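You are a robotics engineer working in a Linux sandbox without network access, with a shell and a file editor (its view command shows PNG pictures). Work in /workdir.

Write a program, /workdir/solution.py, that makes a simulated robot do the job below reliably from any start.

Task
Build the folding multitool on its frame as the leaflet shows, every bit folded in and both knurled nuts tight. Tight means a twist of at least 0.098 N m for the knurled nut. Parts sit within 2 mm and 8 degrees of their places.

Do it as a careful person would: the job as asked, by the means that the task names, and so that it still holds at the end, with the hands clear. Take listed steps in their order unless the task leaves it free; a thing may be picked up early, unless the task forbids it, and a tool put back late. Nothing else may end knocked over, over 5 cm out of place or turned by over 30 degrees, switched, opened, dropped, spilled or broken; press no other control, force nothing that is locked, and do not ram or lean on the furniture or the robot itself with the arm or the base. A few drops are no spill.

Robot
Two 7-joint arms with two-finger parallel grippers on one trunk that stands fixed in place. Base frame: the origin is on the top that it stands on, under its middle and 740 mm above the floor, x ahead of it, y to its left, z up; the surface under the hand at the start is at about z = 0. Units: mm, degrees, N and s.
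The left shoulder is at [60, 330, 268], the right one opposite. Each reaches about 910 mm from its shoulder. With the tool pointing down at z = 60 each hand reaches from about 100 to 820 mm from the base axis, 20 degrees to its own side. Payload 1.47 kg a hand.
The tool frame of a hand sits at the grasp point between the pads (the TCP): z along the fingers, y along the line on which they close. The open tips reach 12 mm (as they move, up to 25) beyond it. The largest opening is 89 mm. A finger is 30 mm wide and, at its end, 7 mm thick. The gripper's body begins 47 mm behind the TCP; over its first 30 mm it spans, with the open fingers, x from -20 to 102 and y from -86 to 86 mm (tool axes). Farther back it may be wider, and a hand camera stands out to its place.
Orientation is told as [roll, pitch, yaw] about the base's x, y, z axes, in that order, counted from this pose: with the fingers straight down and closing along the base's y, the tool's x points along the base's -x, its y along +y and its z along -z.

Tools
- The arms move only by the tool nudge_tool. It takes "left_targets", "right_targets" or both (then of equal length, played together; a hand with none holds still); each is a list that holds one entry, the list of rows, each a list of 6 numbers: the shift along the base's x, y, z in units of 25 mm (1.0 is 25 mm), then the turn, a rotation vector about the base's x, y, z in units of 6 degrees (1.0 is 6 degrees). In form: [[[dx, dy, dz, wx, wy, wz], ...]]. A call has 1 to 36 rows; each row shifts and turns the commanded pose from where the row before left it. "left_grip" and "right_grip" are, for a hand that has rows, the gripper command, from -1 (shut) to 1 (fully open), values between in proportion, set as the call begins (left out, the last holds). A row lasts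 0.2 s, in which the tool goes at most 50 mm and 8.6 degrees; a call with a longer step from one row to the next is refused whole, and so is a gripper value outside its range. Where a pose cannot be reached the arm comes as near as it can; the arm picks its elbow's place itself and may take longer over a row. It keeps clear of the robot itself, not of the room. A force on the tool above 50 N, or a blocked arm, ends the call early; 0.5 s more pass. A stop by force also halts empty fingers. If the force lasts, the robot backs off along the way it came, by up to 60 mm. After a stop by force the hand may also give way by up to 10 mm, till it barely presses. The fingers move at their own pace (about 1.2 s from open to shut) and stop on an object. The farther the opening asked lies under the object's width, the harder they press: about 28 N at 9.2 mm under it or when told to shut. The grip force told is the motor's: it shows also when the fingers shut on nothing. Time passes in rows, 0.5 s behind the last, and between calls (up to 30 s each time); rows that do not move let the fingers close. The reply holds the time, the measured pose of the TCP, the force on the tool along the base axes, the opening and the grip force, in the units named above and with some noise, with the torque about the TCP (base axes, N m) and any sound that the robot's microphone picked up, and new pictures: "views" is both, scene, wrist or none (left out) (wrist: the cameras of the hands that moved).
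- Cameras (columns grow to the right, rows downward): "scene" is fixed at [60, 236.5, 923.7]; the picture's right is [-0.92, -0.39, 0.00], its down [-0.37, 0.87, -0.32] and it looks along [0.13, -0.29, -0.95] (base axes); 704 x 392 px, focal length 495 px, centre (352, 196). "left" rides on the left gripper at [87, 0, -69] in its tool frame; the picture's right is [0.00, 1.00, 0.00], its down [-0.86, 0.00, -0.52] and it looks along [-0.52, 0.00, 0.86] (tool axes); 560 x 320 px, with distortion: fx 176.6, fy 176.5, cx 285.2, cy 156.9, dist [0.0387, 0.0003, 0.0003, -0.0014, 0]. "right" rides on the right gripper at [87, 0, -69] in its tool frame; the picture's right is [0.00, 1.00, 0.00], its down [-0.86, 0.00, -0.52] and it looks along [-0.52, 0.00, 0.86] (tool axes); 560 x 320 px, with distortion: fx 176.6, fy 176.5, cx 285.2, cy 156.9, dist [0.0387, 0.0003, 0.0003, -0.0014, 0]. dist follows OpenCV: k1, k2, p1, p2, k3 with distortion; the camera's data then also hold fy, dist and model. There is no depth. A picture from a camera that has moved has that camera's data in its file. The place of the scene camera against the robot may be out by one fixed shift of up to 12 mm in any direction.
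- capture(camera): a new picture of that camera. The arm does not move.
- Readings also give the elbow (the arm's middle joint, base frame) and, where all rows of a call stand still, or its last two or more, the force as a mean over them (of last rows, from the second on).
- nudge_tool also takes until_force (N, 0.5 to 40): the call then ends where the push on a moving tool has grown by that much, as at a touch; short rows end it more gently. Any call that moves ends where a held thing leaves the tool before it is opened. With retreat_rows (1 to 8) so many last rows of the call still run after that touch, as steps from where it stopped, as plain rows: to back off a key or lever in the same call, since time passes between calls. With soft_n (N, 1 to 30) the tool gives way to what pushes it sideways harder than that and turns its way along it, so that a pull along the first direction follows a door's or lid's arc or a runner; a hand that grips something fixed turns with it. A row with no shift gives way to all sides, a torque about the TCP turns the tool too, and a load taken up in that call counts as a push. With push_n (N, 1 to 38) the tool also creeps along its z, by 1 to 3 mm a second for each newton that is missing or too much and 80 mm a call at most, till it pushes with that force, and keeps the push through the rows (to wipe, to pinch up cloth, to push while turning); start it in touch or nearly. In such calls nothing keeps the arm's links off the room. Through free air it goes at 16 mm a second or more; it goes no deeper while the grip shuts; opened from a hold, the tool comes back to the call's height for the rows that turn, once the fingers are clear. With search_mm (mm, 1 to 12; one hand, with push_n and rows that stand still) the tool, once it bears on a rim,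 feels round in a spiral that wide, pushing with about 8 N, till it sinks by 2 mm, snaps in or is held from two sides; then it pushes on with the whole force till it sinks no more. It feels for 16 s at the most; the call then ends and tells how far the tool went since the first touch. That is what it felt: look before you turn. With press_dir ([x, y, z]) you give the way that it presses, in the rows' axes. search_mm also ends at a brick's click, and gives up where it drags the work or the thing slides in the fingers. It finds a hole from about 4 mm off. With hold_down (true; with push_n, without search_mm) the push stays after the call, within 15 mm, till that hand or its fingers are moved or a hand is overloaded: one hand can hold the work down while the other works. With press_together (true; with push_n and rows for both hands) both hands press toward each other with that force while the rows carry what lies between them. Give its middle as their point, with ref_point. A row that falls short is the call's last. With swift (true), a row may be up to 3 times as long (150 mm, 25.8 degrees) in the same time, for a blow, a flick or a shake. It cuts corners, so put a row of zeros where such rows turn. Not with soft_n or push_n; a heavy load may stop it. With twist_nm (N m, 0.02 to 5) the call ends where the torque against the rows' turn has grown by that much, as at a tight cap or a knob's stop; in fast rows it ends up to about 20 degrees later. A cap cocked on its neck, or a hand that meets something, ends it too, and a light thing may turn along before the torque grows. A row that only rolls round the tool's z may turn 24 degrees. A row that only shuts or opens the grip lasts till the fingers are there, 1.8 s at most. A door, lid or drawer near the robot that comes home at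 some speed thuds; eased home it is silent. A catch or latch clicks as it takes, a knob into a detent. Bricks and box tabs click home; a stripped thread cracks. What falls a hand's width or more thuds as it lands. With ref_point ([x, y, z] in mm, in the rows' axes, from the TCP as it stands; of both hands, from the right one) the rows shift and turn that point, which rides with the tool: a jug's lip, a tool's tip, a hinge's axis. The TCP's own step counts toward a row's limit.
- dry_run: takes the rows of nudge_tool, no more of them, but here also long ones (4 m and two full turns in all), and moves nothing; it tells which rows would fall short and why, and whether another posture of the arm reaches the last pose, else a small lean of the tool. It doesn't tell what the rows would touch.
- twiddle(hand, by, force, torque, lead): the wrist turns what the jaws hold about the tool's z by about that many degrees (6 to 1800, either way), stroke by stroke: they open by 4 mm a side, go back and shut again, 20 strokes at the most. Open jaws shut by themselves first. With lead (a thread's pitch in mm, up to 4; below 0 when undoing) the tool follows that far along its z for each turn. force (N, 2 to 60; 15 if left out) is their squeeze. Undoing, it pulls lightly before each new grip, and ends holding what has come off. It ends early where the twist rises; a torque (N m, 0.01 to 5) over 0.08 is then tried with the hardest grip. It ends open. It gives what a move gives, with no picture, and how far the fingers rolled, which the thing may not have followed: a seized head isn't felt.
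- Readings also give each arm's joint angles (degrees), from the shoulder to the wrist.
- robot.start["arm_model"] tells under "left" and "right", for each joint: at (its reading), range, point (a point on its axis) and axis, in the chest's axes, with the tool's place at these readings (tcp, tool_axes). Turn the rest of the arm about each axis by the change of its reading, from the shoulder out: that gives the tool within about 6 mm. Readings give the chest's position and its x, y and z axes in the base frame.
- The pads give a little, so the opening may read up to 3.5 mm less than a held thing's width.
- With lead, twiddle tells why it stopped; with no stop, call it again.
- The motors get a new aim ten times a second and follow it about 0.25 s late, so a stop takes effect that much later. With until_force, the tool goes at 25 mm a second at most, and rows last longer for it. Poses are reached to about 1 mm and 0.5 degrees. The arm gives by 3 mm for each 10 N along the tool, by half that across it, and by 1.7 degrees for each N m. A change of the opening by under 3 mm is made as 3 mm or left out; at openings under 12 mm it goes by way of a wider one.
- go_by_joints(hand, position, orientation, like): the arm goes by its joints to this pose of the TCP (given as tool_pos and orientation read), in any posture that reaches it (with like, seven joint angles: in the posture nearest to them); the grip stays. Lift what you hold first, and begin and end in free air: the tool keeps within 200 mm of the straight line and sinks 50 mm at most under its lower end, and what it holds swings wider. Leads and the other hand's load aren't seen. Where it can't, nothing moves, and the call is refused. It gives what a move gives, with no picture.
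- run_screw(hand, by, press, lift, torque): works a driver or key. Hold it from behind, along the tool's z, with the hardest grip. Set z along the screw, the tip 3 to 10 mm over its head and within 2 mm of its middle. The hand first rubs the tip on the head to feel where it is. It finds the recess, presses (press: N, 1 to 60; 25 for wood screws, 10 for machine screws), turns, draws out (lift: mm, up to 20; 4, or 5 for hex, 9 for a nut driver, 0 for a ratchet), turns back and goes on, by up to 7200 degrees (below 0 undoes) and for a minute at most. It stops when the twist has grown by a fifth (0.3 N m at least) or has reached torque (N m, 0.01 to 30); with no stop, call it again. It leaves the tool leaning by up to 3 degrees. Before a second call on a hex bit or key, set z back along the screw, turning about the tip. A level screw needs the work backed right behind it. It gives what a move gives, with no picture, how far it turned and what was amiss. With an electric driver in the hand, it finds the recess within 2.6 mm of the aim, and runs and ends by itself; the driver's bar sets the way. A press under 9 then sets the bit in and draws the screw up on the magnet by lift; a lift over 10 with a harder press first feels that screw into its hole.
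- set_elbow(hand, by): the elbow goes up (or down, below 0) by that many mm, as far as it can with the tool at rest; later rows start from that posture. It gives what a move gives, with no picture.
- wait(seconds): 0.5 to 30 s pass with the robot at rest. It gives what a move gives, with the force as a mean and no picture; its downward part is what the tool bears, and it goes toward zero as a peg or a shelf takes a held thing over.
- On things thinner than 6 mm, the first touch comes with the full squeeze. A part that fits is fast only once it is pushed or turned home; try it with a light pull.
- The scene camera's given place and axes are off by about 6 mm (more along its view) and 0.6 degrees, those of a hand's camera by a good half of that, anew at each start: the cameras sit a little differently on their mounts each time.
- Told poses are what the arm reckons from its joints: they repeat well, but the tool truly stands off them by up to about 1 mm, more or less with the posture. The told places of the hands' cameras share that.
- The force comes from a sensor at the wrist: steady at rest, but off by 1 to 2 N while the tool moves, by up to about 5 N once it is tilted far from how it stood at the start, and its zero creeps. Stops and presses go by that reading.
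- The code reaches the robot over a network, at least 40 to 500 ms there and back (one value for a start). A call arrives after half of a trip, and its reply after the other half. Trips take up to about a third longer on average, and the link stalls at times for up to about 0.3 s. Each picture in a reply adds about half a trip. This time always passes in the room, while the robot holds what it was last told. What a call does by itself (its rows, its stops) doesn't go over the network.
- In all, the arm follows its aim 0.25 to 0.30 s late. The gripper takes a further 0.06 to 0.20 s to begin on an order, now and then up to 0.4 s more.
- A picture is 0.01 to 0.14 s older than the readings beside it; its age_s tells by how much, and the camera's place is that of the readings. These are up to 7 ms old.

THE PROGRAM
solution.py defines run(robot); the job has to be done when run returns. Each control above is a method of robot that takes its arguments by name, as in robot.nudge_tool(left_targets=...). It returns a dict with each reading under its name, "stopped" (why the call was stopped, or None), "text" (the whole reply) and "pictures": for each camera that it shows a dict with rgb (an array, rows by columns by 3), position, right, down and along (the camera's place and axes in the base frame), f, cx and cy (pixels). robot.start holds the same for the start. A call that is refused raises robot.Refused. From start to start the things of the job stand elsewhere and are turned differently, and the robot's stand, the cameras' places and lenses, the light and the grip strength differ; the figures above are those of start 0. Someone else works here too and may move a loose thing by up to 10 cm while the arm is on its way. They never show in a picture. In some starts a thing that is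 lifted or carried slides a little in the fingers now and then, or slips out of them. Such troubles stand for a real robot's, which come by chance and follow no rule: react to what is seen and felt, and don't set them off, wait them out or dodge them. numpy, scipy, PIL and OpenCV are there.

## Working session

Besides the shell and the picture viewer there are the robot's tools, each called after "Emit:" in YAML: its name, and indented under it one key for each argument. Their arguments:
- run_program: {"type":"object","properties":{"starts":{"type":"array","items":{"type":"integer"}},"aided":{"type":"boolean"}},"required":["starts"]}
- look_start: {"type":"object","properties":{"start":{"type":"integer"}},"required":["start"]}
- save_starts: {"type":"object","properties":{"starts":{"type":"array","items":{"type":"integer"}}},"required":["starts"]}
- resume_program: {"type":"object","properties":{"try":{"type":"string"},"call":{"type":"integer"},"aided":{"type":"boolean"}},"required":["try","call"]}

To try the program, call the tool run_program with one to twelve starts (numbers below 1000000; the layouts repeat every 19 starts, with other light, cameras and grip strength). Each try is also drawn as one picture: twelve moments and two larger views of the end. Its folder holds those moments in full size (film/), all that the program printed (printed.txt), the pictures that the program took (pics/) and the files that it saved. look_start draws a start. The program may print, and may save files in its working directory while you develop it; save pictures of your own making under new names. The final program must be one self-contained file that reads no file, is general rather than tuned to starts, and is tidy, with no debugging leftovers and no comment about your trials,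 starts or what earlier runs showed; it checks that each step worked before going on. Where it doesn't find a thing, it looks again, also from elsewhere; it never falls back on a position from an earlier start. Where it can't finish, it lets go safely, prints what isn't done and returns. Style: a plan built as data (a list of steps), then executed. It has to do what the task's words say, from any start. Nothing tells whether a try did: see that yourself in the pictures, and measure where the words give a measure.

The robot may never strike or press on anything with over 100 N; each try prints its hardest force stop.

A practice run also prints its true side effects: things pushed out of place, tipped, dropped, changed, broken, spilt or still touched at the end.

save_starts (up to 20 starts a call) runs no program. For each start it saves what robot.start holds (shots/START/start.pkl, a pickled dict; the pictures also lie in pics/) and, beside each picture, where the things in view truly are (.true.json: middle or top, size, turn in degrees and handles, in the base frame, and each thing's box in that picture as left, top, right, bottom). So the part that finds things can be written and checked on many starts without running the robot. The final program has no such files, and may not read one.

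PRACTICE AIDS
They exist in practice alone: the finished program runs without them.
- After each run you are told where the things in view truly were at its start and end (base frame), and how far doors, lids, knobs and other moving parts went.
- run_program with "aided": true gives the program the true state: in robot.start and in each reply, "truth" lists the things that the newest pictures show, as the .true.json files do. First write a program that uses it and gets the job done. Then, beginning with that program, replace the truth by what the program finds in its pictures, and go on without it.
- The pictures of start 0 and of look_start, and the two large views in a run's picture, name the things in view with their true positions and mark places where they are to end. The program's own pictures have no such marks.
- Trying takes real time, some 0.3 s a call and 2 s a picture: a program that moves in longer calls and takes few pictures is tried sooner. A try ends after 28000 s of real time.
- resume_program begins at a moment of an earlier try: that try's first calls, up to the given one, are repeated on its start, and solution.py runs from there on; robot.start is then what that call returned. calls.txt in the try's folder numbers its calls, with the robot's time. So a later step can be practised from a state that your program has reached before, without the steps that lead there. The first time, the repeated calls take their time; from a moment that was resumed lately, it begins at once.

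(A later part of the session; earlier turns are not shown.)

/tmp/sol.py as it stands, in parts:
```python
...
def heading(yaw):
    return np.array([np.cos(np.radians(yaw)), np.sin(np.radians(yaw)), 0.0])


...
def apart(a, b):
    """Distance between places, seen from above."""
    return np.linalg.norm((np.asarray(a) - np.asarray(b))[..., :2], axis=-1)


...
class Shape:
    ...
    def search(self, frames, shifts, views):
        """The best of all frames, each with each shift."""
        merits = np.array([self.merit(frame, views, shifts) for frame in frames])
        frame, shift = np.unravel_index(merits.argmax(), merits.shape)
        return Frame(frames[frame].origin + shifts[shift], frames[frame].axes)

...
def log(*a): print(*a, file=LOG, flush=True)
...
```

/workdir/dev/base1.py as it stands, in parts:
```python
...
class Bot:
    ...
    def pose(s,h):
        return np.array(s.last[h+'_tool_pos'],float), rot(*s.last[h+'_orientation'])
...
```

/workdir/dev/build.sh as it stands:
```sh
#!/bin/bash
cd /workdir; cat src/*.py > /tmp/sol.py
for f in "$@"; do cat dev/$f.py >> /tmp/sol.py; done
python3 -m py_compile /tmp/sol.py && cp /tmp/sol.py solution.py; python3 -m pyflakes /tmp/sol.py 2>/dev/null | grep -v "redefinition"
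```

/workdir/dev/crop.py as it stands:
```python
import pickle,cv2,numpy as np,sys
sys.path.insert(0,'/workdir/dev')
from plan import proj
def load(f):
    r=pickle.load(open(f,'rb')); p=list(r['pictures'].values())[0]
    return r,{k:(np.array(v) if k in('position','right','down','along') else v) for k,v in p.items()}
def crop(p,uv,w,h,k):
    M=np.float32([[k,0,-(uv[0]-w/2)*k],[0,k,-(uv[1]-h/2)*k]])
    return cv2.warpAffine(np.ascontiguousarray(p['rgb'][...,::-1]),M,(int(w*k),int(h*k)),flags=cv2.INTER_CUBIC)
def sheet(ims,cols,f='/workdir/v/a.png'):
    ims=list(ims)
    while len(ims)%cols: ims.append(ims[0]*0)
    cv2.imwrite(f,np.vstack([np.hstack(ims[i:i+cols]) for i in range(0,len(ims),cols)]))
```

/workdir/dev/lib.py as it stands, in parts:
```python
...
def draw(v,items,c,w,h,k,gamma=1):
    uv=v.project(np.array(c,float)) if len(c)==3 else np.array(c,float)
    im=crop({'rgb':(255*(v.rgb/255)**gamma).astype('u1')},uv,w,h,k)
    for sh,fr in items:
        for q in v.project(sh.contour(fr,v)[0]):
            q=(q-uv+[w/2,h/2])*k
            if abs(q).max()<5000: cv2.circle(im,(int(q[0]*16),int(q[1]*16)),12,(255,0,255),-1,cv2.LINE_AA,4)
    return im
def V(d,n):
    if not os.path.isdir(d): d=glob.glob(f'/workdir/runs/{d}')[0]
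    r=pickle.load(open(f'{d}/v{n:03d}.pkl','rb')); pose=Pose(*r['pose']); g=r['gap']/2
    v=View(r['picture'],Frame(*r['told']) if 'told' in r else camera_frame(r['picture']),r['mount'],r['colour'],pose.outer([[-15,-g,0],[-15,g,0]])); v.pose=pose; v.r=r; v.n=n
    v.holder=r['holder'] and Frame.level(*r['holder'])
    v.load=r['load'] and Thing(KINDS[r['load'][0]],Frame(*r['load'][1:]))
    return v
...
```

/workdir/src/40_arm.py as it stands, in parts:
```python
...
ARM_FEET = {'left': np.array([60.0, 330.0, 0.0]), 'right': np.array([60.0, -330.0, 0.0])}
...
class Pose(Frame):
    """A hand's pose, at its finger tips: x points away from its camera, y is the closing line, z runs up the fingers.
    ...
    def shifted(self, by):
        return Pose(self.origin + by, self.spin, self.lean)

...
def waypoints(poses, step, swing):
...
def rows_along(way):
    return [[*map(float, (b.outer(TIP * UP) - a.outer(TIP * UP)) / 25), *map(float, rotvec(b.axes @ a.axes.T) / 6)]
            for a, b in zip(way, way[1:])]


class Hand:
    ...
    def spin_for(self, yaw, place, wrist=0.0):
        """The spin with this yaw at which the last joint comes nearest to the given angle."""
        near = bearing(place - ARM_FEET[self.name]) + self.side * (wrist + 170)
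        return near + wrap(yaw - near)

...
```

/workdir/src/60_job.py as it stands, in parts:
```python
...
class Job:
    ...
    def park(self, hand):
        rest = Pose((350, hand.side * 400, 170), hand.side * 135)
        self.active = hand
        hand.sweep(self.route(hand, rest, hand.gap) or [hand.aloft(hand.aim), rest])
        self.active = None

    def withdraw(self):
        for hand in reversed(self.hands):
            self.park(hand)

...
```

Emit:
run_program:
  starts: [4,6,11,17,13,9,3,15]
  aided: true

```text
start 4: the program ran to its end; ended at 368 s after 310 calls; force stops 0; side effects: none; picture: runs/028_start4/film.png
truly, at the start (base frame, mm): blue hex bit middle [355.0, 164.0, 24.0], turned -90.0 degrees; brass spacer middle [245.0, -165.0, 24.0], turned -90.0 degrees; green star bit middle [300.0, 64.0, 24.0], turned -90.0 degrees; brass spacer middle [245.0, -210.0, 24.0], turned -90.0 degrees; red hex bit middle [245.0, 163.0, 24.0], turned -90.0 degrees; brass spacer middle [245.0, -255.0, 24.0], turned -90.0 degrees; purple cross bit middle [410.0, 64.0, 24.0], turned -90.0 degrees; brass spacer middle [293.0, -165.0, 24.0], turned -90.0 degrees; orange hex bit middle [300.0, 164.0, 24.0], turned -90.0 degrees; brass spacer middle [293.0, -210.0, 24.0], turned -90.0 degrees; black side plate middle [405.0, -215.0, 23.0], turned -90.0 degrees; knurled nut middle [176.0, 40.0, 5.0], turned -53.0 degrees; knurled nut middle [432.0, -294.0, 14.0], turned 58.0 degrees; multitool frame middle [310.0, -55.0, 45.0], turned -90.0 degrees; multitool job board middle [335.0, -55.0, 14.0], turned -90.0 degrees; multitool leaflet middle [589.0, -85.0, 133.0], turned -89.0 degrees
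truly, at the end (base frame, mm): blue hex bit middle [355.0, 164.0, 24.0], turned -90.0 degrees; brass spacer middle [245.0, -165.0, 24.0], turned -90.0 degrees; green star bit middle [300.0, 64.0, 24.0], turned -90.0 degrees; brass spacer middle [245.0, -210.0, 24.0], turned -90.0 degrees; red hex bit middle [245.0, 163.0, 24.0], turned -90.0 degrees; brass spacer middle [245.0, -255.0, 24.0], turned -90.0 degrees; purple cross bit middle [410.0, 64.0, 24.0], turned -90.0 degrees; brass spacer middle [293.0, -165.0, 24.0], turned -90.0 degrees; orange hex bit middle [300.0, 164.0, 24.0], turned -90.0 degrees; brass spacer middle [293.0, -210.0, 24.0], turned -90.0 degrees; black side plate middle [405.0, -215.0, 23.0], turned -90.0 degrees; knurled nut middle [250.0, -23.0, 17.0], turned 45.0 degrees; knurled nut middle [403.0, -53.0, 14.0], turned 56.0 degrees; multitool frame middle [310.0, -55.0, 45.0], turned -90.0 degrees; multitool job board middle [335.0, -55.0, 14.0], turned -90.0 degrees; multitool leaflet middle [589.0, -85.0, 133.0], turned -89.0 degrees
pick nut: the fingers missed the nut
pick nut: the nut is not where it was seen
The multitool is built and both nuts are tight.

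start 6: the program ran to its end; ended at 395 s after 340 calls; force stops 0; side effects: none; picture: runs/028_start6/film.png
truly, at the start (base frame, mm): blue hex bit middle [355.0, 214.0, 24.0], turned -90.0 degrees; brass spacer middle [245.0, -115.0, 24.0], turned -90.0 degrees; green star bit middle [300.0, 114.0, 24.0], turned -90.0 degrees; brass spacer middle [245.0, -160.0, 24.0], turned -90.0 degrees; red hex bit middle [245.0, 213.0, 24.0], turned -90.0 degrees; brass spacer middle [245.0, -205.0, 24.0], turned -90.0 degrees; purple cross bit middle [410.0, 114.0, 24.0], turned -90.0 degrees; brass spacer middle [293.0, -115.0, 24.0], turned -90.0 degrees; orange hex bit middle [300.0, 214.0, 24.0], turned -90.0 degrees; brass spacer middle [293.0, -160.0, 24.0], turned -90.0 degrees; black side plate middle [405.0, -165.0, 23.0], turned -90.0 degrees; knurled nut middle [231.0, 42.0, 14.0], turned 29.0 degrees; knurled nut middle [178.0, -268.0, 5.0], turned 71.0 degrees; multitool leaflet middle [601.0, -35.0, 133.0], turned -89.0 degrees; multitool frame middle [310.0, -5.0, 45.0], turned -90.0 degrees; multitool job board middle [335.0, -5.0, 14.0], turned -90.0 degrees
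truly, at the end (base frame, mm): blue hex bit middle [355.0, 214.0, 24.0], turned -90.0 degrees; brass spacer middle [245.0, -115.0, 24.0], turned -90.0 degrees; green star bit middle [300.0, 114.0, 24.0], turned -90.0 degrees; brass spacer middle [245.0, -160.0, 24.0], turned -90.0 degrees; red hex bit middle [245.0, 213.0, 24.0], turned -90.0 degrees; brass spacer middle [245.0, -205.0, 24.0], turned -90.0 degrees; purple cross bit middle [410.0, 114.0, 24.0], turned -90.0 degrees; brass spacer middle [293.0, -115.0, 24.0], turned -90.0 degrees; orange hex bit middle [300.0, 214.0, 24.0], turned -90.0 degrees; brass spacer middle [293.0, -160.0, 24.0], turned -90.0 degrees; black side plate middle [405.0, -165.0, 23.0], turned -90.0 degrees; knurled nut middle [400.0, -5.0, 14.0], turned 104.0 degrees; knurled nut middle [249.0, 40.0, 17.0], turned 135.0 degrees; multitool frame middle [310.0, -5.0, 45.0], turned -90.0 degrees; multitool job board middle [335.0, -5.0, 14.0], turned -90.0 degrees; multitool leaflet middle [601.0, -35.0, 133.0], turned -89.0 degrees
The multitool is built and both nuts are tight.

start 11: the program ran to its end; ended at 639 s after 4240 calls; force stops 0; side effects: none; picture: runs/028_start11/film.png
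truly, at the start (base frame, mm): blue hex bit middle [305.0, 214.0, 24.0], turned -90.0 degrees; brass spacer middle [195.0, -115.0, 24.0], turned -90.0 degrees; green star bit middle [250.0, 113.0, 24.0], turned -90.0 degrees; brass spacer middle [195.0, -160.0, 24.0], turned -90.0 degrees; red hex bit middle [195.0, 213.0, 24.0], turned -90.0 degrees; brass spacer middle [195.0, -205.0, 24.0], turned -90.0 degrees; purple cross bit middle [360.0, 114.0, 24.0], turned -90.0 degrees; brass spacer middle [243.0, -115.0, 24.0], turned -90.0 degrees; orange hex bit middle [250.0, 213.0, 24.0], turned -90.0 degrees; brass spacer middle [243.0, -160.0, 24.0], turned -90.0 degrees; black side plate middle [355.0, -165.0, 23.0], turned -90.0 degrees; knurled nut middle [150.0, -332.0, 5.0], turned 1.0 degrees; knurled nut middle [236.0, -86.0, 14.0], turned -76.0 degrees; multitool frame middle [260.0, -5.0, 45.0], turned -90.0 degrees; multitool leaflet middle [559.0, -20.0, 133.0], turned -89.0 degrees; multitool job board middle [285.0, -5.0, 14.0], turned -90.0 degrees
truly, at the end (base frame, mm): brass spacer middle [195.0, -115.0, 24.0], turned -90.0 degrees; green star bit middle [250.0, 113.0, 24.0], turned -90.0 degrees; brass spacer middle [195.0, -160.0, 24.0], turned -90.0 degrees; brass spacer middle [195.0, -205.0, 24.0], turned -90.0 degrees; purple cross bit middle [360.0, 114.0, 24.0], turned -90.0 degrees; brass spacer middle [243.0, -115.0, 24.0], turned -90.0 degrees; brass spacer middle [243.0, -160.0, 24.0], turned -90.0 degrees; black side plate middle [355.0, -165.0, 23.0], turned -90.0 degrees; knurled nut middle [150.0, -332.0, 5.0], turned 1.0 degrees; knurled nut middle [350.0, -5.0, 14.0], turned -30.0 degrees; multitool frame middle [260.0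, -5.0, 45.0], turned -90.0 degrees; multitool leaflet middle [559.0, -20.0, 133.0], turned -89.0 degrees; multitool job board middle [285.0, -5.0, 14.0], turned -90.0 degrees
pick nut: the nut lies out of reach
pick nut: the nut lies out of reach
pick nut: the nut lies out of reach
pick nut: the nut lies out of reach
Not done: pick nut

start 17: the program ran to its end; ended at 283 s after 409 calls; force stops 0; side effects: none; picture: runs/028_start17/film.png
truly, at the start (base frame, mm): blue hex bit middle [305.0, 164.0, 24.0], turned -90.0 degrees; green star bit middle [250.0, 63.0, 24.0], turned -90.0 degrees; red hex bit middle [195.0, 163.0, 24.0], turned -90.0 degrees; purple cross bit middle [360.0, 64.0, 24.0], turned -90.0 degrees; brass spacer middle [243.0, -165.0, 24.0], turned -90.0 degrees; orange hex bit middle [250.0, 163.0, 24.0], turned -90.0 degrees; brass spacer middle [243.0, -210.0, 24.0], turned -90.0 degrees; black side plate middle [355.0, -215.0, 23.0], turned -90.0 degrees; knurled nut middle [25.0, -199.0, 5.0], turned -126.0 degrees; knurled nut middle [261.0, -237.0, 14.0], turned 61.0 degrees; multitool leaflet middle [548.0, -44.0, 133.0], turned -89.0 degrees; multitool frame middle [260.0, -55.0, 45.0], turned -90.0 degrees; multitool job board middle [285.0, -55.0, 14.0], turned -90.0 degrees
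truly, at the end (base frame, mm): blue hex bit middle [305.0, 164.0, 24.0], turned -90.0 degrees; brass spacer middle [195.0, -165.0, 24.0], turned -90.0 degrees; green star bit middle [250.0, 63.0, 24.0], turned -90.0 degrees; brass spacer middle [195.0, -210.0, 24.0], turned -90.0 degrees; red hex bit middle [195.0, 163.0, 24.0], turned -90.0 degrees; brass spacer middle [195.0, -255.0, 24.0], turned -90.0 degrees; purple cross bit middle [360.0, 64.0, 24.0], turned -90.0 degrees; orange hex bit middle [250.0, 163.0, 24.0], turned -90.0 degrees; brass spacer middle [243.0, -210.0, 24.0], turned -90.0 degrees; black side plate middle [355.0, -215.0, 23.0], turned -90.0 degrees; knurled nut middle [201.0, -26.0, 14.0], turned -7.0 degrees; knurled nut middle [351.0, -55.0, 14.0], turned 16.0 degrees; multitool frame middle [260.0, -55.0, 45.0], turned -90.0 degrees; multitool job board middle [285.0, -55.0, 14.0], turned -90.0 degrees; multitool leaflet middle [548.0, -44.0, 133.0], turned -89.0 degrees
The multitool is built and both nuts are tight.

start 13: the program ran to its end; ended at 258 s after 171 calls; force stops 0; side effects: none; picture: runs/028_start13/film.png
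truly, at the start (base frame, mm): blue hex bit middle [355.0, 314.0, 24.0], turned -90.0 degrees; brass spacer middle [245.0, -15.0, 24.0], turned -90.0 degrees; green star bit middle [300.0, 214.0, 24.0], turned -90.0 degrees; brass spacer middle [245.0, -60.0, 24.0], turned -90.0 degrees; red hex bit middle [245.0, 313.0, 24.0], turned -90.0 degrees; brass spacer middle [245.0, -105.0, 24.0], turned -90.0 degrees; purple cross bit middle [410.0, 214.0, 24.0], turned -90.0 degrees; brass spacer middle [293.0, -15.0, 24.0], turned -90.0 degrees; orange hex bit middle [300.0, 314.0, 24.0], turned -90.0 degrees; brass spacer middle [293.0, -60.0, 24.0], turned -90.0 degrees; black side plate middle [405.0, -65.0, 23.0], turned -90.0 degrees; knurled nut middle [442.0, -145.0, 14.0], turned -52.0 degrees; knurled nut middle [168.0, -220.0, 5.0], turned -157.0 degrees; multitool frame middle [310.0, 95.0, 45.0], turned -90.0 degrees; multitool leaflet middle [599.0, 99.0, 133.0], turned -89.0 degrees; multitool job board middle [335.0, 95.0, 14.0], turned -90.0 degrees
truly, at the end (base frame, mm): blue hex bit middle [355.0, 314.0, 24.0], turned -90.0 degrees; brass spacer middle [245.0, -15.0, 24.0], turned -90.0 degrees; brass spacer middle [245.0, -60.0, 24.0], turned -90.0 degrees; red hex bit middle [245.0, 313.0, 24.0], turned -90.0 degrees; brass spacer middle [245.0, -105.0, 24.0], turned -90.0 degrees; purple cross bit middle [410.0, 214.0, 24.0], turned -90.0 degrees; brass spacer middle [293.0, -15.0, 24.0], turned -90.0 degrees; orange hex bit middle [300.0, 314.0, 24.0], turned -90.0 degrees; brass spacer middle [293.0, -60.0, 24.0], turned -90.0 degrees; black side plate middle [405.0, -65.0, 23.0], turned -90.0 degrees; knurled nut middle [250.0, 140.0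, 14.0], turned 155.0 degrees; multitool job board middle [335.0, 95.0, 14.0], turned -90.0 degrees; multitool leaflet middle [599.0, 99.0, 133.0], turned -89.0 degrees
The multitool is built and both nuts are tight.

start 9: the program ran to its end; ended at 424 s after 1705 calls; force stops 0; side effects: tool nut is still touched; picture: runs/028_start9/film.png
truly, at the start (base frame, mm): blue hex bit middle [305.0, 164.0, 24.0], turned -90.0 degrees; brass spacer middle [195.0, -165.0, 24.0], turned -90.0 degrees; green star bit middle [250.0, 63.0, 24.0], turned -90.0 degrees; brass spacer middle [195.0, -210.0, 24.0], turned -90.0 degrees; red hex bit middle [195.0, 163.0, 24.0], turned -90.0 degrees; brass spacer middle [195.0, -255.0, 24.0], turned -90.0 degrees; purple cross bit middle [360.0, 64.0, 24.0], turned -90.0 degrees; brass spacer middle [243.0, -165.0, 24.0], turned -90.0 degrees; orange hex bit middle [250.0, 163.0, 24.0], turned -90.0 degrees; brass spacer middle [243.0, -210.0, 24.0], turned -90.0 degrees; black side plate middle [355.0, -215.0, 23.0], turned -90.0 degrees; knurled nut middle [118.0, -175.0, 5.0], turned -43.0 degrees; knurled nut middle [8.0, -117.0, 5.0], turned 162.0 degrees; multitool leaflet middle [545.0, -35.0, 133.0], turned -89.0 degrees; multitool frame middle [260.0, -55.0, 45.0], turned -90.0 degrees; multitool job board middle [285.0, -55.0, 14.0], turned -90.0 degrees
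truly, at the end (base frame, mm): blue hex bit middle [305.0, 164.0, 24.0], turned -90.0 degrees; brass spacer middle [195.0, -165.0, 24.0], turned -90.0 degrees; green star bit middle [250.0, 63.0, 24.0], turned -90.0 degrees; brass spacer middle [195.0, -210.0, 24.0], turned -90.0 degrees; brass spacer middle [195.0, -255.0, 24.0], turned -90.0 degrees; purple cross bit middle [360.0, 64.0, 24.0], turned -90.0 degrees; brass spacer middle [243.0, -165.0, 24.0], turned -90.0 degrees; brass spacer middle [243.0, -210.0, 24.0], turned -90.0 degrees; black side plate middle [355.0, -215.0, 23.0], turned -90.0 degrees; knurled nut middle [118.0, -174.0, 78.0], turned -43.0 degrees; knurled nut middle [8.0, -117.0, 5.0], turned 162.0 degrees; multitool frame middle [260.0, -55.0, 45.0], turned -90.0 degrees; multitool job board middle [285.0, -55.0, 14.0], turned -90.0 degrees; multitool leaflet middle [545.0, -35.0, 133.0], turned -89.0 degrees
pick nut: there is no room to lay the nut down
pick nut: the left arm fell short of its aim
pick nut: the left arm fell short of its aim
pick nut: the left arm fell short of its aim
pick nut: the left arm fell short of its aim
pick nut: the left arm fell short of its aim
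pick nut: the left arm fell short of its aim
pick nut: the left arm fell short of its aim
Not done: pick nut; pick nut

start 3: the program ran to its end; ended at 190 s after 168 calls; force stops 0; side effects: none; picture: runs/028_start3/film.png
truly, at the start (base frame, mm): blue hex bit middle [305.0, 263.0, 24.0], turned -90.0 degrees; green star bit middle [250.0, 163.0, 24.0], turned -90.0 degrees; red hex bit middle [195.0, 263.0, 24.0], turned -90.0 degrees; purple cross bit middle [360.0, 163.0, 24.0], turned -90.0 degrees; brass spacer middle [243.0, -65.0, 24.0], turned -90.0 degrees; orange hex bit middle [250.0, 263.0, 24.0], turned -90.0 degrees; brass spacer middle [243.0, -110.0, 24.0], turned -90.0 degrees; black side plate middle [355.0, -115.0, 23.0], turned -90.0 degrees; knurled nut middle [218.0, 86.0, 14.0], turned 39.0 degrees; knurled nut middle [115.0, -81.0, 5.0], turned 18.0 degrees; multitool leaflet middle [543.0, 70.0, 133.0], turned -88.0 degrees; multitool frame middle [260.0, 45.0, 45.0], turned -90.0 degrees; multitool job board middle [285.0, 45.0, 14.0], turned -90.0 degrees
truly, at the end (base frame, mm): blue hex bit middle [305.0, 263.0, 24.0], turned -90.0 degrees; brass spacer middle [195.0, -65.0, 24.0], turned -90.0 degrees; green star bit middle [250.0, 163.0, 24.0], turned -90.0 degrees; brass spacer middle [195.0, -110.0, 24.0], turned -90.0 degrees; red hex bit middle [195.0, 263.0, 24.0], turned -90.0 degrees; brass spacer middle [195.0, -155.0, 24.0], turned -90.0 degrees; purple cross bit middle [360.0, 163.0, 24.0], turned -90.0 degrees; brass spacer middle [243.0, -65.0, 24.0], turned -90.0 degrees; orange hex bit middle [250.0, 263.0, 24.0], turned -90.0 degrees; brass spacer middle [243.0, -110.0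, 24.0], turned -90.0 degrees; black side plate middle [355.0, -115.0, 23.0], turned -90.0 degrees; knurled nut middle [350.0, 46.0, 14.0], turned 133.0 degrees; knurled nut middle [200.0, 74.0, 14.0], turned 61.0 degrees; multitool frame middle [260.0, 45.0, 45.0], turned -90.0 degrees; multitool job board middle [285.0, 45.0, 14.0], turned -90.0 degrees; multitool leaflet middle [543.0, 70.0, 133.0], turned -88.0 degrees
The multitool is built and both nuts are tight.

start 15: the program ran to its end; ended at 378 s after 514 calls; force stops 0; side effects: none; picture: runs/028_start15/film.png
truly, at the start (base frame, mm): blue hex bit middle [305.0, 264.0, 24.0], turned -90.0 degrees; brass spacer middle [195.0, -65.0, 24.0], turned -90.0 degrees; green star bit middle [250.0, 163.0, 24.0], turned -90.0 degrees; brass spacer middle [195.0, -110.0, 24.0], turned -90.0 degrees; red hex bit middle [195.0, 263.0, 24.0], turned -90.0 degrees; brass spacer middle [195.0, -155.0, 24.0], turned -90.0 degrees; purple cross bit middle [360.0, 164.0, 24.0], turned -90.0 degrees; brass spacer middle [243.0, -65.0, 24.0], turned -90.0 degrees; orange hex bit middle [250.0, 263.0, 24.0], turned -90.0 degrees; brass spacer middle [243.0, -110.0, 24.0], turned -90.0 degrees; black side plate middle [355.0, -115.0, 23.0], turned -90.0 degrees; knurled nut middle [371.0, -212.0, 14.0], turned 62.0 degrees; knurled nut middle [244.0, -311.0, 5.0], turned -40.0 degrees; multitool leaflet middle [547.0, 35.0, 133.0], turned -91.0 degrees; multitool frame middle [260.0, 45.0, 45.0], turned -90.0 degrees; multitool job board middle [285.0, 45.0, 14.0], turned -90.0 degrees
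truly, at the end (base frame, mm): blue hex bit middle [305.0, 264.0, 24.0], turned -90.0 degrees; brass spacer middle [195.0, -65.0, 24.0], turned -90.0 degrees; green star bit middle [250.0, 163.0, 24.0], turned -90.0 degrees; brass spacer middle [195.0, -110.0, 24.0], turned -90.0 degrees; red hex bit middle [195.0, 263.0, 24.0], turned -90.0 degrees; brass spacer middle [195.0, -155.0, 24.0], turned -90.0 degrees; purple cross bit middle [360.0, 164.0, 24.0], turned -90.0 degrees; orange hex bit middle [250.0, 263.0, 24.0], turned -90.0 degrees; black side plate middle [355.0, -115.0, 23.0], turned -90.0 degrees; knurled nut middle [349.0, 42.0, 14.0], turned 62.0 degrees; knurled nut middle [200.0, 43.0, 14.0], turned -144.0 degrees; multitool frame middle [260.0, 45.0, 45.0], turned -90.0 degrees; multitool job board middle [285.0, 45.0, 14.0], turned -90.0 degrees; multitool leaflet middle [547.0, 35.0, 133.0], turned -91.0 degrees
pick nut: the fingers missed the nut
pick nut: the nut is not where it was seen
pick nut: the right arm fell short of its aim
The multitool is built and both nuts are tight.
```

```bash
cd /workdir; grep CWD runs/028_start4/log.txt; cat > dev/nuts.sh <<'E'
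#!/bin/bash
awk '/== pick_and_lay/{f=1} f' /workdir/runs/$1/log.txt | grep -vE "^    [lr] t|  view|== recover" | awk '/NOREACH/{n++; next} {if(n) print "  (" n " noreach)"; n=0; print}' | sed -E 's/ +/ /g' | head -${2:-30} | cut -c1-130
E
chmod +x dev/nuts.sh; for s in 4 6 15 17 13; do echo "### $s"; dev/nuts.sh 028_start$s 42 | grep -v "^GRASP.*9.8 \]"; done
```

```text
CWD /workdir/runs/028_start4
### 4
== pick_and_lay
GRASP left [177.45 41.22 6. ] 90 lean 0 gap 22 cost 3.7 True
MEAS nut 1 True 1.90 [176.26 40.19 10.5 ] y0.0 t0.0 [25, 26] TRUE [176.0, 40.0, 5.0] y-53.0 t180
GRASP left [184.57 37.99 13.09] 165 lean 55 gap 27 cost 10.9 False
MEAS nut 1 True 1.92 [176.62 39.68 10.5 ] y0.0 t0.0 [27, 28] TRUE [176.0, 40.0, 5.0] y-53.0 t180
GRASP left [184.94 37.47 13.09] 165 lean 55 gap 27 cost 7.9 False
LETGO nut foot 20.4 F [0.0, -0.3, 0.1]
GRASP left [403.67 -58.43 10.5 ] 105 lean 0 gap 27 cost 4.6 True
MEAS nut 2 True 1.59 [401.12 -61.93 24.8 ] y131.5 t0.0 [29, 30] TRUE [398.0, -60.0, 17.0] y-133.0 t90
GRASP right [394.5 -54.43 13.4 ] -49 lean 0 gap 27 cost 13.1 False
MEAS nut 2 True 1.71 [397.84 -61.27 22.53] y136.8 t0.0 [31, 32] TRUE [398.0, -60.0, 17.0] y-133.0 t90
GRASP right [390.55 -54.42 11.13] -43 lean 0 gap 27 cost 9.2 False
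TROUBLE the fingers missed the nut
== pick_and_lay
GRASP left [390.55 -54.42 11.13] -43 lean 0 gap 27 cost 15.4 False
MEAS nut 2 False 1.71 [397.84 -61.27 22.53] y136.8 t0.0 [33, 34] TRUE [345.0, -134.0, 17.0] y42.0 t90
TROUBLE the nut is not where it was seen
== pick_and_lay
MEAS nut 0 True 1.86 [ 430.41 -293.5 19.5 ] y0.0 t0.0 [35, 36] TRUE [432.0, -294.0, 14.0] y58.0 t0
GRASP right [ 430.41 -293.5 10.5 ] -90 lean 0 gap 27 cost -0.1 True
LETGO nut foot 9.8 F [0.3, 0.3, -0.3]
== pick_and_lay
STOCK [('nut', 0.78, 344, -137), ('nut', 0.25, 297, 37)]
MEAS nut 2 True 1.64 [ 346.42 -135.05 24.8 ] y132.7 t0.0 [42, 43] TRUE [345.0, -134.0, 17.0] y42.0 t90
GRASP right [ 339.64 -127.71 13.4 ] -47 lean 0 gap 27 cost 12.3 False
MEAS nut 0 True 1.67 [ 344.44 -134.98 19.5 ] y0.0 t0.0 [44, 45] TRUE [345.0, -134.0, 17.0] y42.0 t90
GRASP right [ 344.44 -134.98 10.5 ] -45 lean 0 gap 27 cost 1.4 True
LETGO nut foot 9.9 F [0.5, 0.4, -0.4]
### 6
== pick_and_lay
MEAS nut 0 True 1.82 [231.77 41.43 19.5 ] y0.0 t0.0 [24, 25] TRUE [231.0, 42.0, 14.0] y29.0 t0
GRASP left [231.77 41.43 10.5 ] 60 lean 0 gap 27 cost 0.0 True
LETGO nut foot 10.3 F [0.2, 0.2, 0.0]
== pick_and_lay
 (4 noreach)
GRASP left [ 181.27 -266.55 6. ] 180 lean 0 gap 27 cost 6.8 True
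 (20 noreach)
MEAS nut 1 True 1.93 [ 178.84 -268.45 10.5 ] y0.0 t0.0 [26, 27] TRUE [178.0, -268.0, 5.0] y71.0 t180
 (3 noreach)
GRASP left [ 183.16 -275.89 13.09] 120 lean 55 gap 22 cost 12.5 False
 (1 noreach)
MEAS nut 1 True 1.90 [ 178.98 -269.18 10.5 ] y0.0 t0.0 [28, 29] TRUE [178.0, -268.0, 5.0] y71.0 t180
GRASP left [ 183.29 -276.62 13.09] 120 lean 55 gap 22 cost 10.9 False
LETGO nut foot 20.4 F [0.1, -0.6, 0.3]
GRASP left [247.38 -9.1 10.5 ] 30 lean 0 gap 27 cost 4.1 True
MEAS nut 2 True 1.67 [247.34 -8.4 24.8 ] y45.2 t0.0 [30, 31] TRUE [248.0, -6.0, 17.0] y-42.0 t90
GRASP right [254.38 -1.3 13.4 ] -135 lean 0 gap 27 cost 12.7 False
MEAS nut 1 True 1.60 [247.09 -8.01 19.5 ] y0.0 t0.0 [32, 33] TRUE [248.0, -6.0, 17.0] y-42.0 t90
GRASP right [255.39 -5.77 22.09] -165 lean 55 gap 27 cost 11.0 False
LETGO nut foot 20.2 F [0.2, -0.4, -0.1]
GRASP right [247.24 -2.24 10.5 ] -90 lean 0 gap 27 cost 4.0 True
MEAS nut 1 True 1.89 [244.12 -6.6 19.5 ] y0.0 t0.0 [34, 35] TRUE [244.0, -7.0, 14.0] y89.0 t180
GRASP right [251.56 -2.28 22.09] -150 lean 55 gap 27 cost 10.2 False
MEAS nut 1 True 1.91 [244.02 -5.89 19.5 ] y0.0 t0.0 [36, 37] TRUE [244.0, -7.0, 14.0] y89.0 t180
GRASP right [251.46 -1.57 22.09] -150 lean 55 gap 27 cost 7.2 False
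LETGO nut foot 20.3 F [0.3, -0.4, -0.2]
GRASP right [247.17 -1.97 10.5 ] -90 lean 0 gap 27 cost 4.0 True
MEAS nut 2 True 1.64 [246.4 -4.29 24.8 ] y-41.8 t0.0 [38, 39] TRUE [248.0, -6.0, 17.0] y-134.0 t90
GRASP left [253.86 -10.95 13.4 ] 138 lean 0 gap 27 cost 12.8 False
MEAS nut 0 True 1.67 [247.03 -5.65 19.5 ] y0.0 t0.0 [40, 41] TRUE [248.0, -6.0, 17.0] y-134.0 t90
GRASP left [247.03 -5.65 10.5 ] 135 lean 0 gap 27 cost 1.8 True
LETGO nut foot 9.7 F [0.3, -0.1, 0.1]
### 15
== pick_and_lay
MEAS nut 0 True 1.86 [ 370.95 -211.82 19.5 ] y0.0 t0.0 [25, 26] TRUE [371.0, -212.0, 14.0] y62.0 t0
GRASP right [ 370.95 -211.82 10.5 ] -90 lean 0 gap 27 cost -0.5 True
LETGO nut foot 10.3 F [0.4, -0.4, -0.1]
== pick_and_lay
GRASP left [ 243.71 -307.79 6. ] 90 lean 0 gap 27 cost 6.8 True
MEAS nut 0 True 1.88 [ 242.09 -313.07 14.47] y0.0 t0.0 [27, 28] TRUE [244.0, -311.0, 5.0] y-40.0 t0
GRASP left [ 242.09 -313.07 5.47] 90 lean 0 gap 27 cost 2.9 True
TROUBLE the fingers missed the nut
== pick_and_lay
GRASP left [ 242.09 -313.07 5.47] 105 lean 0 gap 27 cost 6.1 True
MEAS nut 0 False 1.88 [ 242.09 -313.07 14.47] y0.0 t0.0 [29, 30] TRUE [182.0, -330.0, 5.0] y-37.0 t0
TROUBLE the nut is not where it was seen
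== pick_and_lay
STOCK [('nut', 0.86, 184, -326), ('nut', 0.28, 304, 257)]
 (123 noreach)
GRASP right [ 174.8 -320.68 14.94] -30 lean 40 gap 27 cost 22.9 False
MEAS nut 0 True 1.91 [ 181.82 -329.46 10.5 ] y0.0 t0.0 [36, 37] TRUE [182.0, -330.0, 5.0] y-37.0 t0
 (96 noreach)
GRASP right [ 171.88 -323.7 10.44] -30 lean 40 gap 27 cost 19.9 False
TROUBLE the right arm fell short of its aim
 (4 noreach)
LETGO nut foot 11.0 F [0.6, -0.4, -0.4]
== pick_and_lay
GRASP right [199.02 27.6 10.5 ] -90 lean 0 gap 27 cost 4.0 True
MEAS nut 0 True 1.84 [198.53 27.41 19.5 ] y0.0 t0.0 [38, 39] TRUE [199.0, 27.0, 14.0] y-146.0 t0
GRASP right [198.53 27.41 10.5 ] -90 lean 0 gap 27 cost 1.0 True
LETGO nut foot 10.5 F [0.8, -0.2, 0.0]
### 17
== pick_and_lay
MEAS nut 0 True 1.81 [ 261.13 -236.54 19.5 ] y0.0 t0.0 [24, 25] TRUE [261.0, -237.0, 14.0] y61.0 t0
MEAS spacer 0 True 1.60 [ 243.54 -211.8 18.62] y0.0 t0.0 [24, 25] TRUE [243.0, -210.0, 24.0] y-90.0 t0
GRASP right [ 261.13 -236.54 10.5 ] -90 lean 0 gap 27 cost -1.2 True
LETGO nut foot 10.6 F [0.3, 0.8, 0.2]
== pick_and_lay
 (96 noreach)
GRASP right [ 46. -200.46 11.64] -210 lean 25 gap 27 cost 21.8 False
MEAS nut 0 True 1.89 [ 25.71 -198.65 10.5 ] y0.0 t0.0 [26, 27] TRUE [25.0, -199.0, 5.0] y-126.0 t0
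 (96 noreach)
GRASP right [ 37.52 -205.38 7.14] -210 lean 25 gap 27 cost 18.8 False
LETGO nut foot 10.7 F [0.1, 0.7, 0.2]
GRASP right [200.46 -53.82 10.5 ] -90 lean 0 gap 27 cost 3.3 True
MEAS nut 0 True 1.81 [200.21 -54.21 19.5 ] y0.0 t0.0 [28, 29] TRUE [200.0, -54.0, 14.0] y-54.0 t0
GRASP right [200.21 -54.21 10.5 ] -90 lean 0 gap 27 cost 0.3 True
LETGO nut foot 10.6 F [0.1, 0.4, 0.3]
### 13
== pick_and_lay
MEAS nut 0 True 1.84 [ 442.24 -144.93 19.5 ] y0.0 t0.0 [24, 25] TRUE [442.0, -145.0, 14.0] y-52.0 t0
GRASP right [ 442.24 -144.93 10.5 ] -90 lean 0 gap 27 cost 0.4 True
LETGO nut foot 9.8 F [0.2, -0.1, 0.1]
== pick_and_lay
GRASP left [ 170.44 -220.57 6. ] 90 lean 0 gap 27 cost 5.8 True
MEAS nut 0 True 1.82 [ 167.94 -220.6 10.5 ] y0.0 t0.0 [26, 27] TRUE [168.0, -220.0, 5.0] y-157.0 t0
GRASP left [ 167.94 -220.6 1.5 ] 90 lean 0 gap 27 cost 1.8 True
LETGO nut foot 10.2 F [0.0, 0.1, 0.0]
```

```bash
cd /workdir && dev/nuts.sh 028_start11 16; grep "NOREACH right 3" runs/028_start11/log.txt | head -40 | sed -E 's/ +/ /g; s/right hand would fall short: //; s/the arm would meet//; s/no clear posture reaches the last pose from here/NCP/' | cut -c1-200 | awk 'NR%2'; echo; dev/nuts.sh 028_start9 12; grep -B8 -m1 "no room" runs/028_start9/log.txt | cut -c1-250 | tail -3;  grep -A14 -m1 "^GRASP.* 1.5 " runs/028_start9/log.txt | cut -c1-250
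```

```text
== pick_and_lay
GRASP left [235.08 -85.13 9.8 ] 90 lean 0 gap 27 cost 17.3 False
MEAS nut 0 True 1.81 [236.42 -85.65 19.5 ] y0.0 t0.0 [24, 25] TRUE [236.0, -86.0, 14.0] y-76.0 t0
MEAS spacer 0 True 1.64 [ 244.16 -112.4 20.96] y0.0 t0.0 [24, 25] TRUE [243.0, -115.0, 24.0] y-90.0 t0
GRASP left [236.42 -85.65 10.5 ] 90 lean 0 gap 27 cost 0.7 True
LETGO nut foot 10.1 F [-0.4, -0.2, -0.4]
== pick_and_lay
 (230 noreach)
GRASP right [ 146.61 -326.12 17.59] -15 lean 55 gap 27 cost 26.0 False
MEAS nut 0 True 1.90 [ 149.57 -332.68 10.5 ] y0.0 t0.0 [26, 27] TRUE [150.0, -332.0, 5.0] y1.0 t0
 (484 noreach)
TROUBLE the nut lies out of reach
== pick_and_lay
STOCK [('nut', 0.82, 154, -328), ('nut', 0.29, 304, 210)]
 (238 noreach)
GRASP right [ 146.21 -328.07 17.59] 0 lean 55 gap 27 cost 26.3 False
 NOREACH right 3 [ 152. -317. 15.] -75 row 3, 4 (row 3:  the robot's body; short by 41.0 mm and 13.0 degrees; NCP)
 NOREACH right 3 [ 147. -320. 15.] -45 row 3, 4 (row 3:  the robot's body; short by 28.0 mm and 12.0 degrees; NCP)
 NOREACH right 3 [ 144. -325. 15.] -15 row 5 (row 5:  the robot's body; short by 69.0 mm and 0.0 degrees; NCP; it does with the tool turned by [-11.0, 3.0, 10.0] degrees about the base axes)
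 NOREACH right 3 [ 157. -320. 18.] -105 row 2, 3 (row 2:  the robot's body; short by 69.0 mm and 19.0 degrees; NCP)
 NOREACH right 3 [ 153. -320. 18.] -75 row 3, 4 (row 3:  the robot's body; short by 37.0 mm and 13.0 degrees; NCP)
 NOREACH right 3 [ 149. -322. 18.] -45 row 4, 5 (row 4:  the robot's body; short by 17.0 mm and 8.0 degrees; NCP; it does with the tool turned by [-12.0, 12.0, 25.0] degrees about the base axes)
 NOREACH right 3 [ 147. -324. 18.] -30 row 5 (row 5:  the robot's body; short by 62.0 mm and 0.0 degrees; NCP; it does with the tool turned by [-7.0, 4.0, 12.0] degrees about the base axes)
 NOREACH right 3 [ 147. -322. 10.] -75 row 3, 4 (row 3:  the robot's body; short by 34.0 mm and 11.0 degrees; NCP)
 NOREACH right 3 [ 141. -330. 13.] -15 row 4, 5 (row 4: joint 3, 7 at its end (1 is at the shoulder); short by 5.0 mm and 3.0 degrees; NCP; it does with the tool turned by [3.0, -12.0, -9.0] degrees a
 NOREACH right 3 [ 140. -327. 10.] -30 row 4, 5 (row 4:  the robot's body; short by 21.0 mm and 10.0 degrees; NCP)
 NOREACH right 3 [ 150. -324. 13.] -90 row 3, 4 (row 3:  the robot's body; short by 42.0 mm and 13.0 degrees; NCP)
 NOREACH right 3 [ 138. -333. 10.] 0 row 4, 5 (row 4: joint 1, 3, 7 at its end (1 is at the shoulder); short by 11.0 mm and 8.0 degrees; NCP)
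 NOREACH right 3 [ 145. -325. 13.] -60 row 3, 4 (row 3:  the robot's body; short by 24.0 mm and 10.0 degrees; NCP)
 NOREACH right 3 [ 147. -344. 10.] -285 row 4, 5, 6 (row 4:  the robot's body; short by 4.0 mm and 2.0 degrees; NCP)
 NOREACH right 3 [ 144. -343. 10.] -300 row 5, 6 (row 5:  the robot's body; short by 31.0 mm and 23.0 degrees; NCP)
 NOREACH right 3 [ 141. -341. 10.] -315 row 5, 6 (row 5:  the robot's body; short by 27.0 mm and 22.0 degrees; NCP)
 NOREACH right 3 [ 138. -336. 10.] -345 row 6, 7 (row 6:  the robot's body; short by 19.0 mm and 17.0 degrees; NCP)
 NOREACH right 3 [ 147. -341. 13.] -285 row 5, 6 (row 5:  the robot's body; short by 35.0 mm and 24.0 degrees; NCP)
 NOREACH right 3 [ 144. -339. 13.] -315 row 6, 7 (row 6:  the robot's body; short by 22.0 mm and 18.0 degrees; NCP)
 NOREACH right 3 [ 142. -337. 13.] -330 row 6, 7 (row 6:  the robot's body; short by 17.0 mm and 14.0 degrees; NCP)

== pick_and_lay
 (99 noreach)
GRASP left [ 123.85 -184.76 11.64] 105 lean 25 gap 27 cost 21.8 False
MEAS nut 0 True 1.90 [ 118.36 -174.57 10.5 ] y0.0 t0.0 [24, 25] TRUE [118.0, -175.0, 5.0] y-43.0 t0
 (73 noreach)
GRASP left [ 121.91 -187.7 7.14] 105 lean 25 gap 27 cost 18.9 False
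 (148 noreach)
TROUBLE there is no room to lay the nut down
 (147 noreach)
TROUBLE there is no room to lay the nut down
== pick_and_lay
 (3 noreach)
  NOREACH left 5 [180. -20.  17.] 45 left hand would fall short: row 1 (row 1: the arm would meet the other arm; short by 3.0 mm and 0.0 degrees; another posture of the arm reaches the last pose)
  NOREACH left 5 [180. -20.  17.] 45 left hand would fall short: row 1 (row 1: the arm would meet the other arm; short by 3.0 mm and 0.0 degrees; another posture of the arm reaches the last pose)
TROUBLE there is no room to lay the nut down
GRASP left [ 123.85 -184.76   11.64] 105 lean 25 gap 27 cost 21.8 False
    l t140 [300.2  -0.4  81.8] 92.2 [-4.1 -0.9] F [-0.3, 0.1, 0.1] M [-0.01, -0.05, 0.01] g 54.9 0.0 E [77, 297, 563] J [32, -3, 22, 144, 5, 36, -38] 
    l t143 [ 120.4 -169.8   82.2] 105.1 [-24.  -7.] F [-1.2, -0.2, 1.0] M [0.09, -0.15, 0.08] g 54.9 0.1 E [101, 251, 552] J [41, 8, 39, 141, -43, 10, 44] 
    l t144 [ 120.1 -170.    82.4] 105.2 [-24.5  -6.8] F [-1.0, -0.3, 0.9] M [0.1, -0.14, 0.08] g 54.9 0.0 E [101, 252, 552] J [41, 8, 38, 141, -44, 9, 45] 
  view 24
    l t146 [100.6 -97.7  83.3] 105.2 [-24.6  -6.8] F [-0.7, -0.6, 1.0] M [0.15, -0.09, 0.06] g 54.9 0.1 E [36, 310, 564] J [49, -8, 37, 159, -6, 3, 18] 
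    l t147 [100.6 -98.   82. ] 105.2 [-23.9  -6.5] F [-0.5, -0.4, 1.1] M [0.12, -0.06, 0.04] g 54.9 0.2 E [37, 308, 564] J [50, -8, 36, 158, -6, 4, 18] 
  view 25
MEAS nut 0 True 1.90 [ 118.36 -174.57   10.5 ] y0.0 t0.0 [24, 25] TRUE [118.0, -175.0, 5.0] y-43.0 t0
  NOREACH left 3 [ 118. -175.    2.] 90 left hand would fall short: row 2, 3 (row 2: the arm would meet the other arm; short by 7.0 mm and 2.0 degrees; no clear posture reaches the last pose from here; it does with the tool turned by [-11.0, -11.0, 0
  NOREACH left 5 [ 118. -175.    2.] 90 left hand would fall short: row 7, 8 (row 7: the arm would meet the other arm; short by 12.0 mm and 0.0 degrees; no clear posture reaches the last pose from here; it does with the tool turned by [-11.0, -11.0, 
  NOREACH left 5 [ 118. -175.    2.] 90 left hand would fall short: row 6, 7 (row 6: the arm would meet the other arm; short by 15.0 mm and 0.0 degrees; no clear posture reaches the last pose from here; it does with the tool turned by [-11.0, -11.0, 
  NOREACH left 3 [ 118. -175.    2.] 75 left hand would fall short: row 3, 4 (row 3: the arm would meet the other arm; short by 7.0 mm and 3.0 degrees; no clear posture reaches the last pose from here; it does with the tool turned by [-13.0, -8.0, 0.
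  NOREACH left 5 [ 118. -175.    2.] 75 left hand would fall short: row 8, 9 (row 8: the arm would meet the other arm; short by 12.0 mm and 0.0 degrees; no clear posture reaches the last pose from here; it does with the tool turned by [-13.0, -8.0, 0
  NOREACH left 5 [ 118. -175.    2.] 75 left hand would fall short: row 7, 8 (row 7: the arm would meet the other arm; short by 15.0 mm and 0.0 degrees; no clear posture reaches the last pose from here; it does with the tool turned by [-13.0, -8.0, 0
```

```bash
cd /workdir && cat > dev/t_a.py <<'E'
from lib import *
ims=[]
for d,ns in (('028_start4',(29,30,31,32,42,43,44,45)),('028_start6',(30,31,32,33,38,39,40,41)),('028_start6',(24,25,26,27,34,35,36,37))):
    for n in ns:
        v=V(d,n); T=[t for t in v.r['truth'] if 'nut' in t['name']]; t=min(T,key=lambda t:apart(t['centre'],v.pose.origin))
        im=draw(v,[],t['centre'],34,34,5); cv2.putText(im,'%d t%d'%(n,t['tilt']),(2,14),0,0.5,(0,255,255)); ims.append(im)
cv2.imwrite('v/a.png',np.vstack([np.hstack(ims[i:i+8]) for i in range(0,24,8)]))
E
python3 dev/t_a.py
```

```text
(no output)
```

View /workdir/v/a.png

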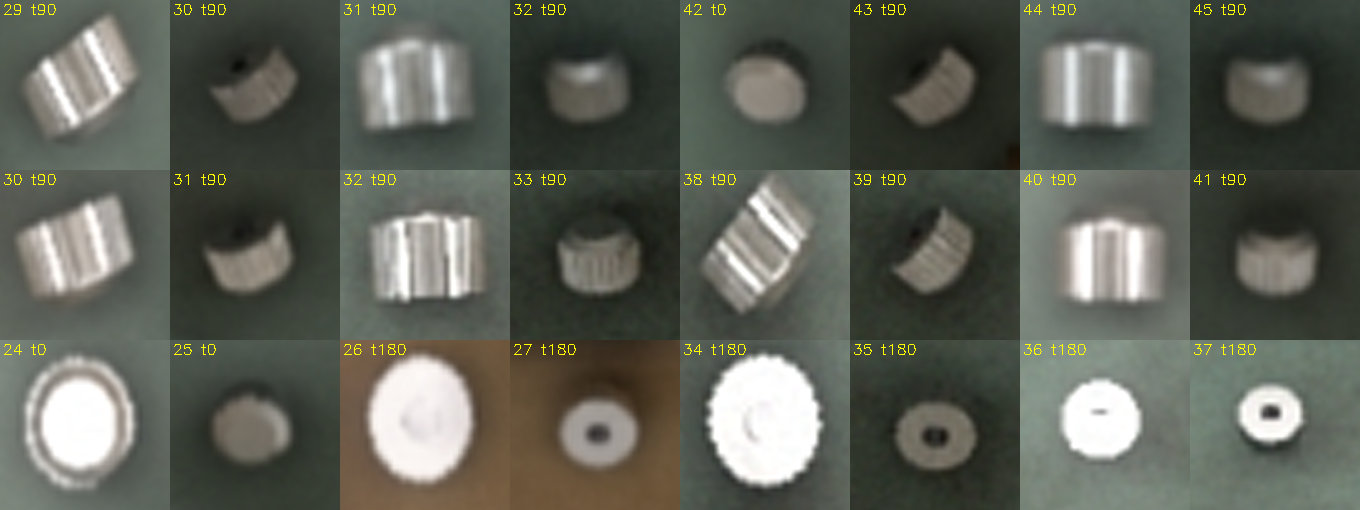

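```bash
cd /workdir && cat > dev/exp8.py <<'E'

import re
def run(robot):
    job = Job(robot); job.withdraw(); foot = ARM_FEET['right']
    for hand in job.hands:
        for pitch in (0, -15, -24, -32, 25, 40, 55):
            out = []
            for off in (0, 30, 60, -30):
                yaw = off + (180 if pitch <= 0 else 0)
                corner = np.array([15 * np.sign(pitch), 0, 0])
                def at(d, z):
                    p = Pose(foot + [d, 0, z], hand.spin_for(yaw, foot + [d, 0, 0]), pitch * heading(yaw + 90))
                    return p.shifted(-p.axes @ corner)
                first = waypoints([hand.aim, at(230, 100), at(180, 1)], 400.0, 60.0)
                ds = list(range(160, 110, -10)) + list(range(110, 60, -2))
                way = (first + [at(d, 1) for d in ds])[:37]
                text = robot.dry_run(**{f'{hand.name}_targets': [rows_along(way)]})['text']
                m = re.search(r'\(row (\d+): ([^;]*);', text)
                i = m and int(m.group(1)) - len(first)
                out.append('ok' if not m else '%s:%s' % (ds[i] if i >= 0 else 'early', m.group(2)[-9:]))
            print(hand.name, pitch, out)
        job.park(hand)
E
dev/build.sh debug exp8; n=$(grep -n "missed" runs/028_start4/log.txt | head -1 | cut -d: -f1); sed -n "$((n-7)),$((n))p" runs/028_start4/log.txt | sed -E 's/ E \[.*//' | cut -c1-150
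```

```text
GRASP right [390.55 -54.42  11.13] -43 lean 0 gap 27 cost 9.2 False
    r t217 [391.  -53.9  76.1] -43.4 [-0.1 -0. ] F [0.3, 0.5, 0.1] M [-0.06, 0.04, 0.0] g 27.5 0.0
    r t218 [391.1 -53.9  76. ] -43.4 [-0.1 -0. ] F [0.0, 0.1, -0.1] M [-0.01, 0.0, 0.0] g 27.5 0.1
    r t221 [390.3 -54.6  30.1] -43.4 [-0.1 -0. ] F [0.1, 0.1, 0.1] M [-0.02, 0.01, -0.01] g 27.5 0.1
    r t222 [390.4 -54.8  24.1] -43.4 [-0.1 -0. ] F [0.0, -0.1, -0.1] M [0.02, 0.0, -0.01] g 27.5 0.1
    r t226 [390.4 -54.2  11.3] -43.4 [-0.1 -0. ] F [-0.3, 0.3, 0.1] M [-0.05, -0.05, 0.0] g 27.5 0.0
    r t227 [390.3 -54.2  11.3] -43.4 [-0.1 -0. ] F [0.0, 0.1, 0.1] M [-0.01, -0.01, 0.0] g 0.0 22.4
TROUBLE the fingers missed the nut
```

Emit:
run_program:
  starts: [11]

```text
start 11: the program ran to its end; ended at 16 s after 66 calls; force stops 0; side effects: none; picture: runs/029_start11/film.png
truly, at the start (base frame, mm): blue hex bit middle [305.0, 214.0, 24.0], turned -90.0 degrees; brass spacer middle [195.0, -115.0, 24.0], turned -90.0 degrees; green star bit middle [250.0, 113.0, 24.0], turned -90.0 degrees; brass spacer middle [195.0, -160.0, 24.0], turned -90.0 degrees; red hex bit middle [195.0, 213.0, 24.0], turned -90.0 degrees; brass spacer middle [195.0, -205.0, 24.0], turned -90.0 degrees; purple cross bit middle [360.0, 114.0, 24.0], turned -90.0 degrees; brass spacer middle [243.0, -115.0, 24.0], turned -90.0 degrees; orange hex bit middle [250.0, 213.0, 24.0], turned -90.0 degrees; brass spacer middle [243.0, -160.0, 24.0], turned -90.0 degrees; black side plate middle [355.0, -165.0, 23.0], turned -90.0 degrees; knurled nut middle [150.0, -332.0, 5.0], turned 1.0 degrees; knurled nut middle [236.0, -86.0, 14.0], turned -76.0 degrees; multitool frame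 middle [260.0, -5.0, 45.0], turned -90.0 degrees; multitool leaflet middle [559.0, -20.0, 133.0], turned -89.0 degrees; multitool job board middle [285.0, -5.0, 14.0], turned -90.0 degrees
truly, at the end (base frame, mm): blue hex bit middle [305.0, 214.0, 24.0], turned -90.0 degrees; brass spacer middle [195.0, -115.0, 24.0], turned -90.0 degrees; green star bit middle [250.0, 113.0, 24.0], turned -90.0 degrees; brass spacer middle [195.0, -160.0, 24.0], turned -90.0 degrees; red hex bit middle [195.0, 213.0, 24.0], turned -90.0 degrees; brass spacer middle [195.0, -205.0, 24.0], turned -90.0 degrees; purple cross bit middle [360.0, 114.0, 24.0], turned -90.0 degrees; brass spacer middle [243.0, -115.0, 24.0], turned -90.0 degrees; orange hex bit middle [250.0, 213.0, 24.0], turned -90.0 degrees; brass spacer middle [243.0, -160.0, 24.0], turned -90.0 degrees; black side plate middle [355.0, -165.0, 23.0], turned -90.0 degrees; knurled nut middle [150.0, -332.0, 5.0], turned 1.0 degrees; knurled nut middle [236.0, -86.0, 14.0], turned -76.0 degrees; multitool frame middle [260.0, -5.0, 45.0], turned -90.0 degrees; multitool job board middle [285.0, -5.0, 14.0], turned -90.0 degrees; multitool leaflet middle [559.0, -20.0, 133.0], turned -89.0 degrees
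right 0 ['160:shoulder)', '160:shoulder)', '160:shoulder)', '160:shoulder)']
right -15 ["110:ot's body", "120:ot's body", "150:ot's body", "120:ot's body"]
right -24 ["90:ot's body", "110:ot's body", "130:ot's body", "110:ot's body"]
right -32 ["80:ot's body", "108:ot's body", "130:ot's body", "110:ot's body"]
right 25 ["130:ot's body", "130:ot's body", "130:ot's body", "120:ot's body"]
right 40 ["96:ot's body", "106:ot's body", "130:ot's body", "106:ot's body"]
right 55 ["70:ot's body", "98:ot's body", "120:ot's body", "98:ot's body"]
left 0 ['early:other arm', 'early:other arm', 'early:other arm', 'early:other arm']
left -15 ['early:other arm', 'early:other arm', 'early:other arm', 'early:other arm']
left -24 ['early:stretched', "110:ot's body", "130:ot's body", 'early:stretched']
left -32 ['early:stretched', "110:ot's body", "130:ot's body", 'early:stretched']
left 25 ['early:stretched', "130:ot's body", "130:ot's body", 'early:stretched']
left 40 ['early:stretched', "106:ot's body", "130:ot's body", 'early:stretched']
left 55 ['early:stretched', "98:ot's body", "120:ot's body", 'early:stretched']
```

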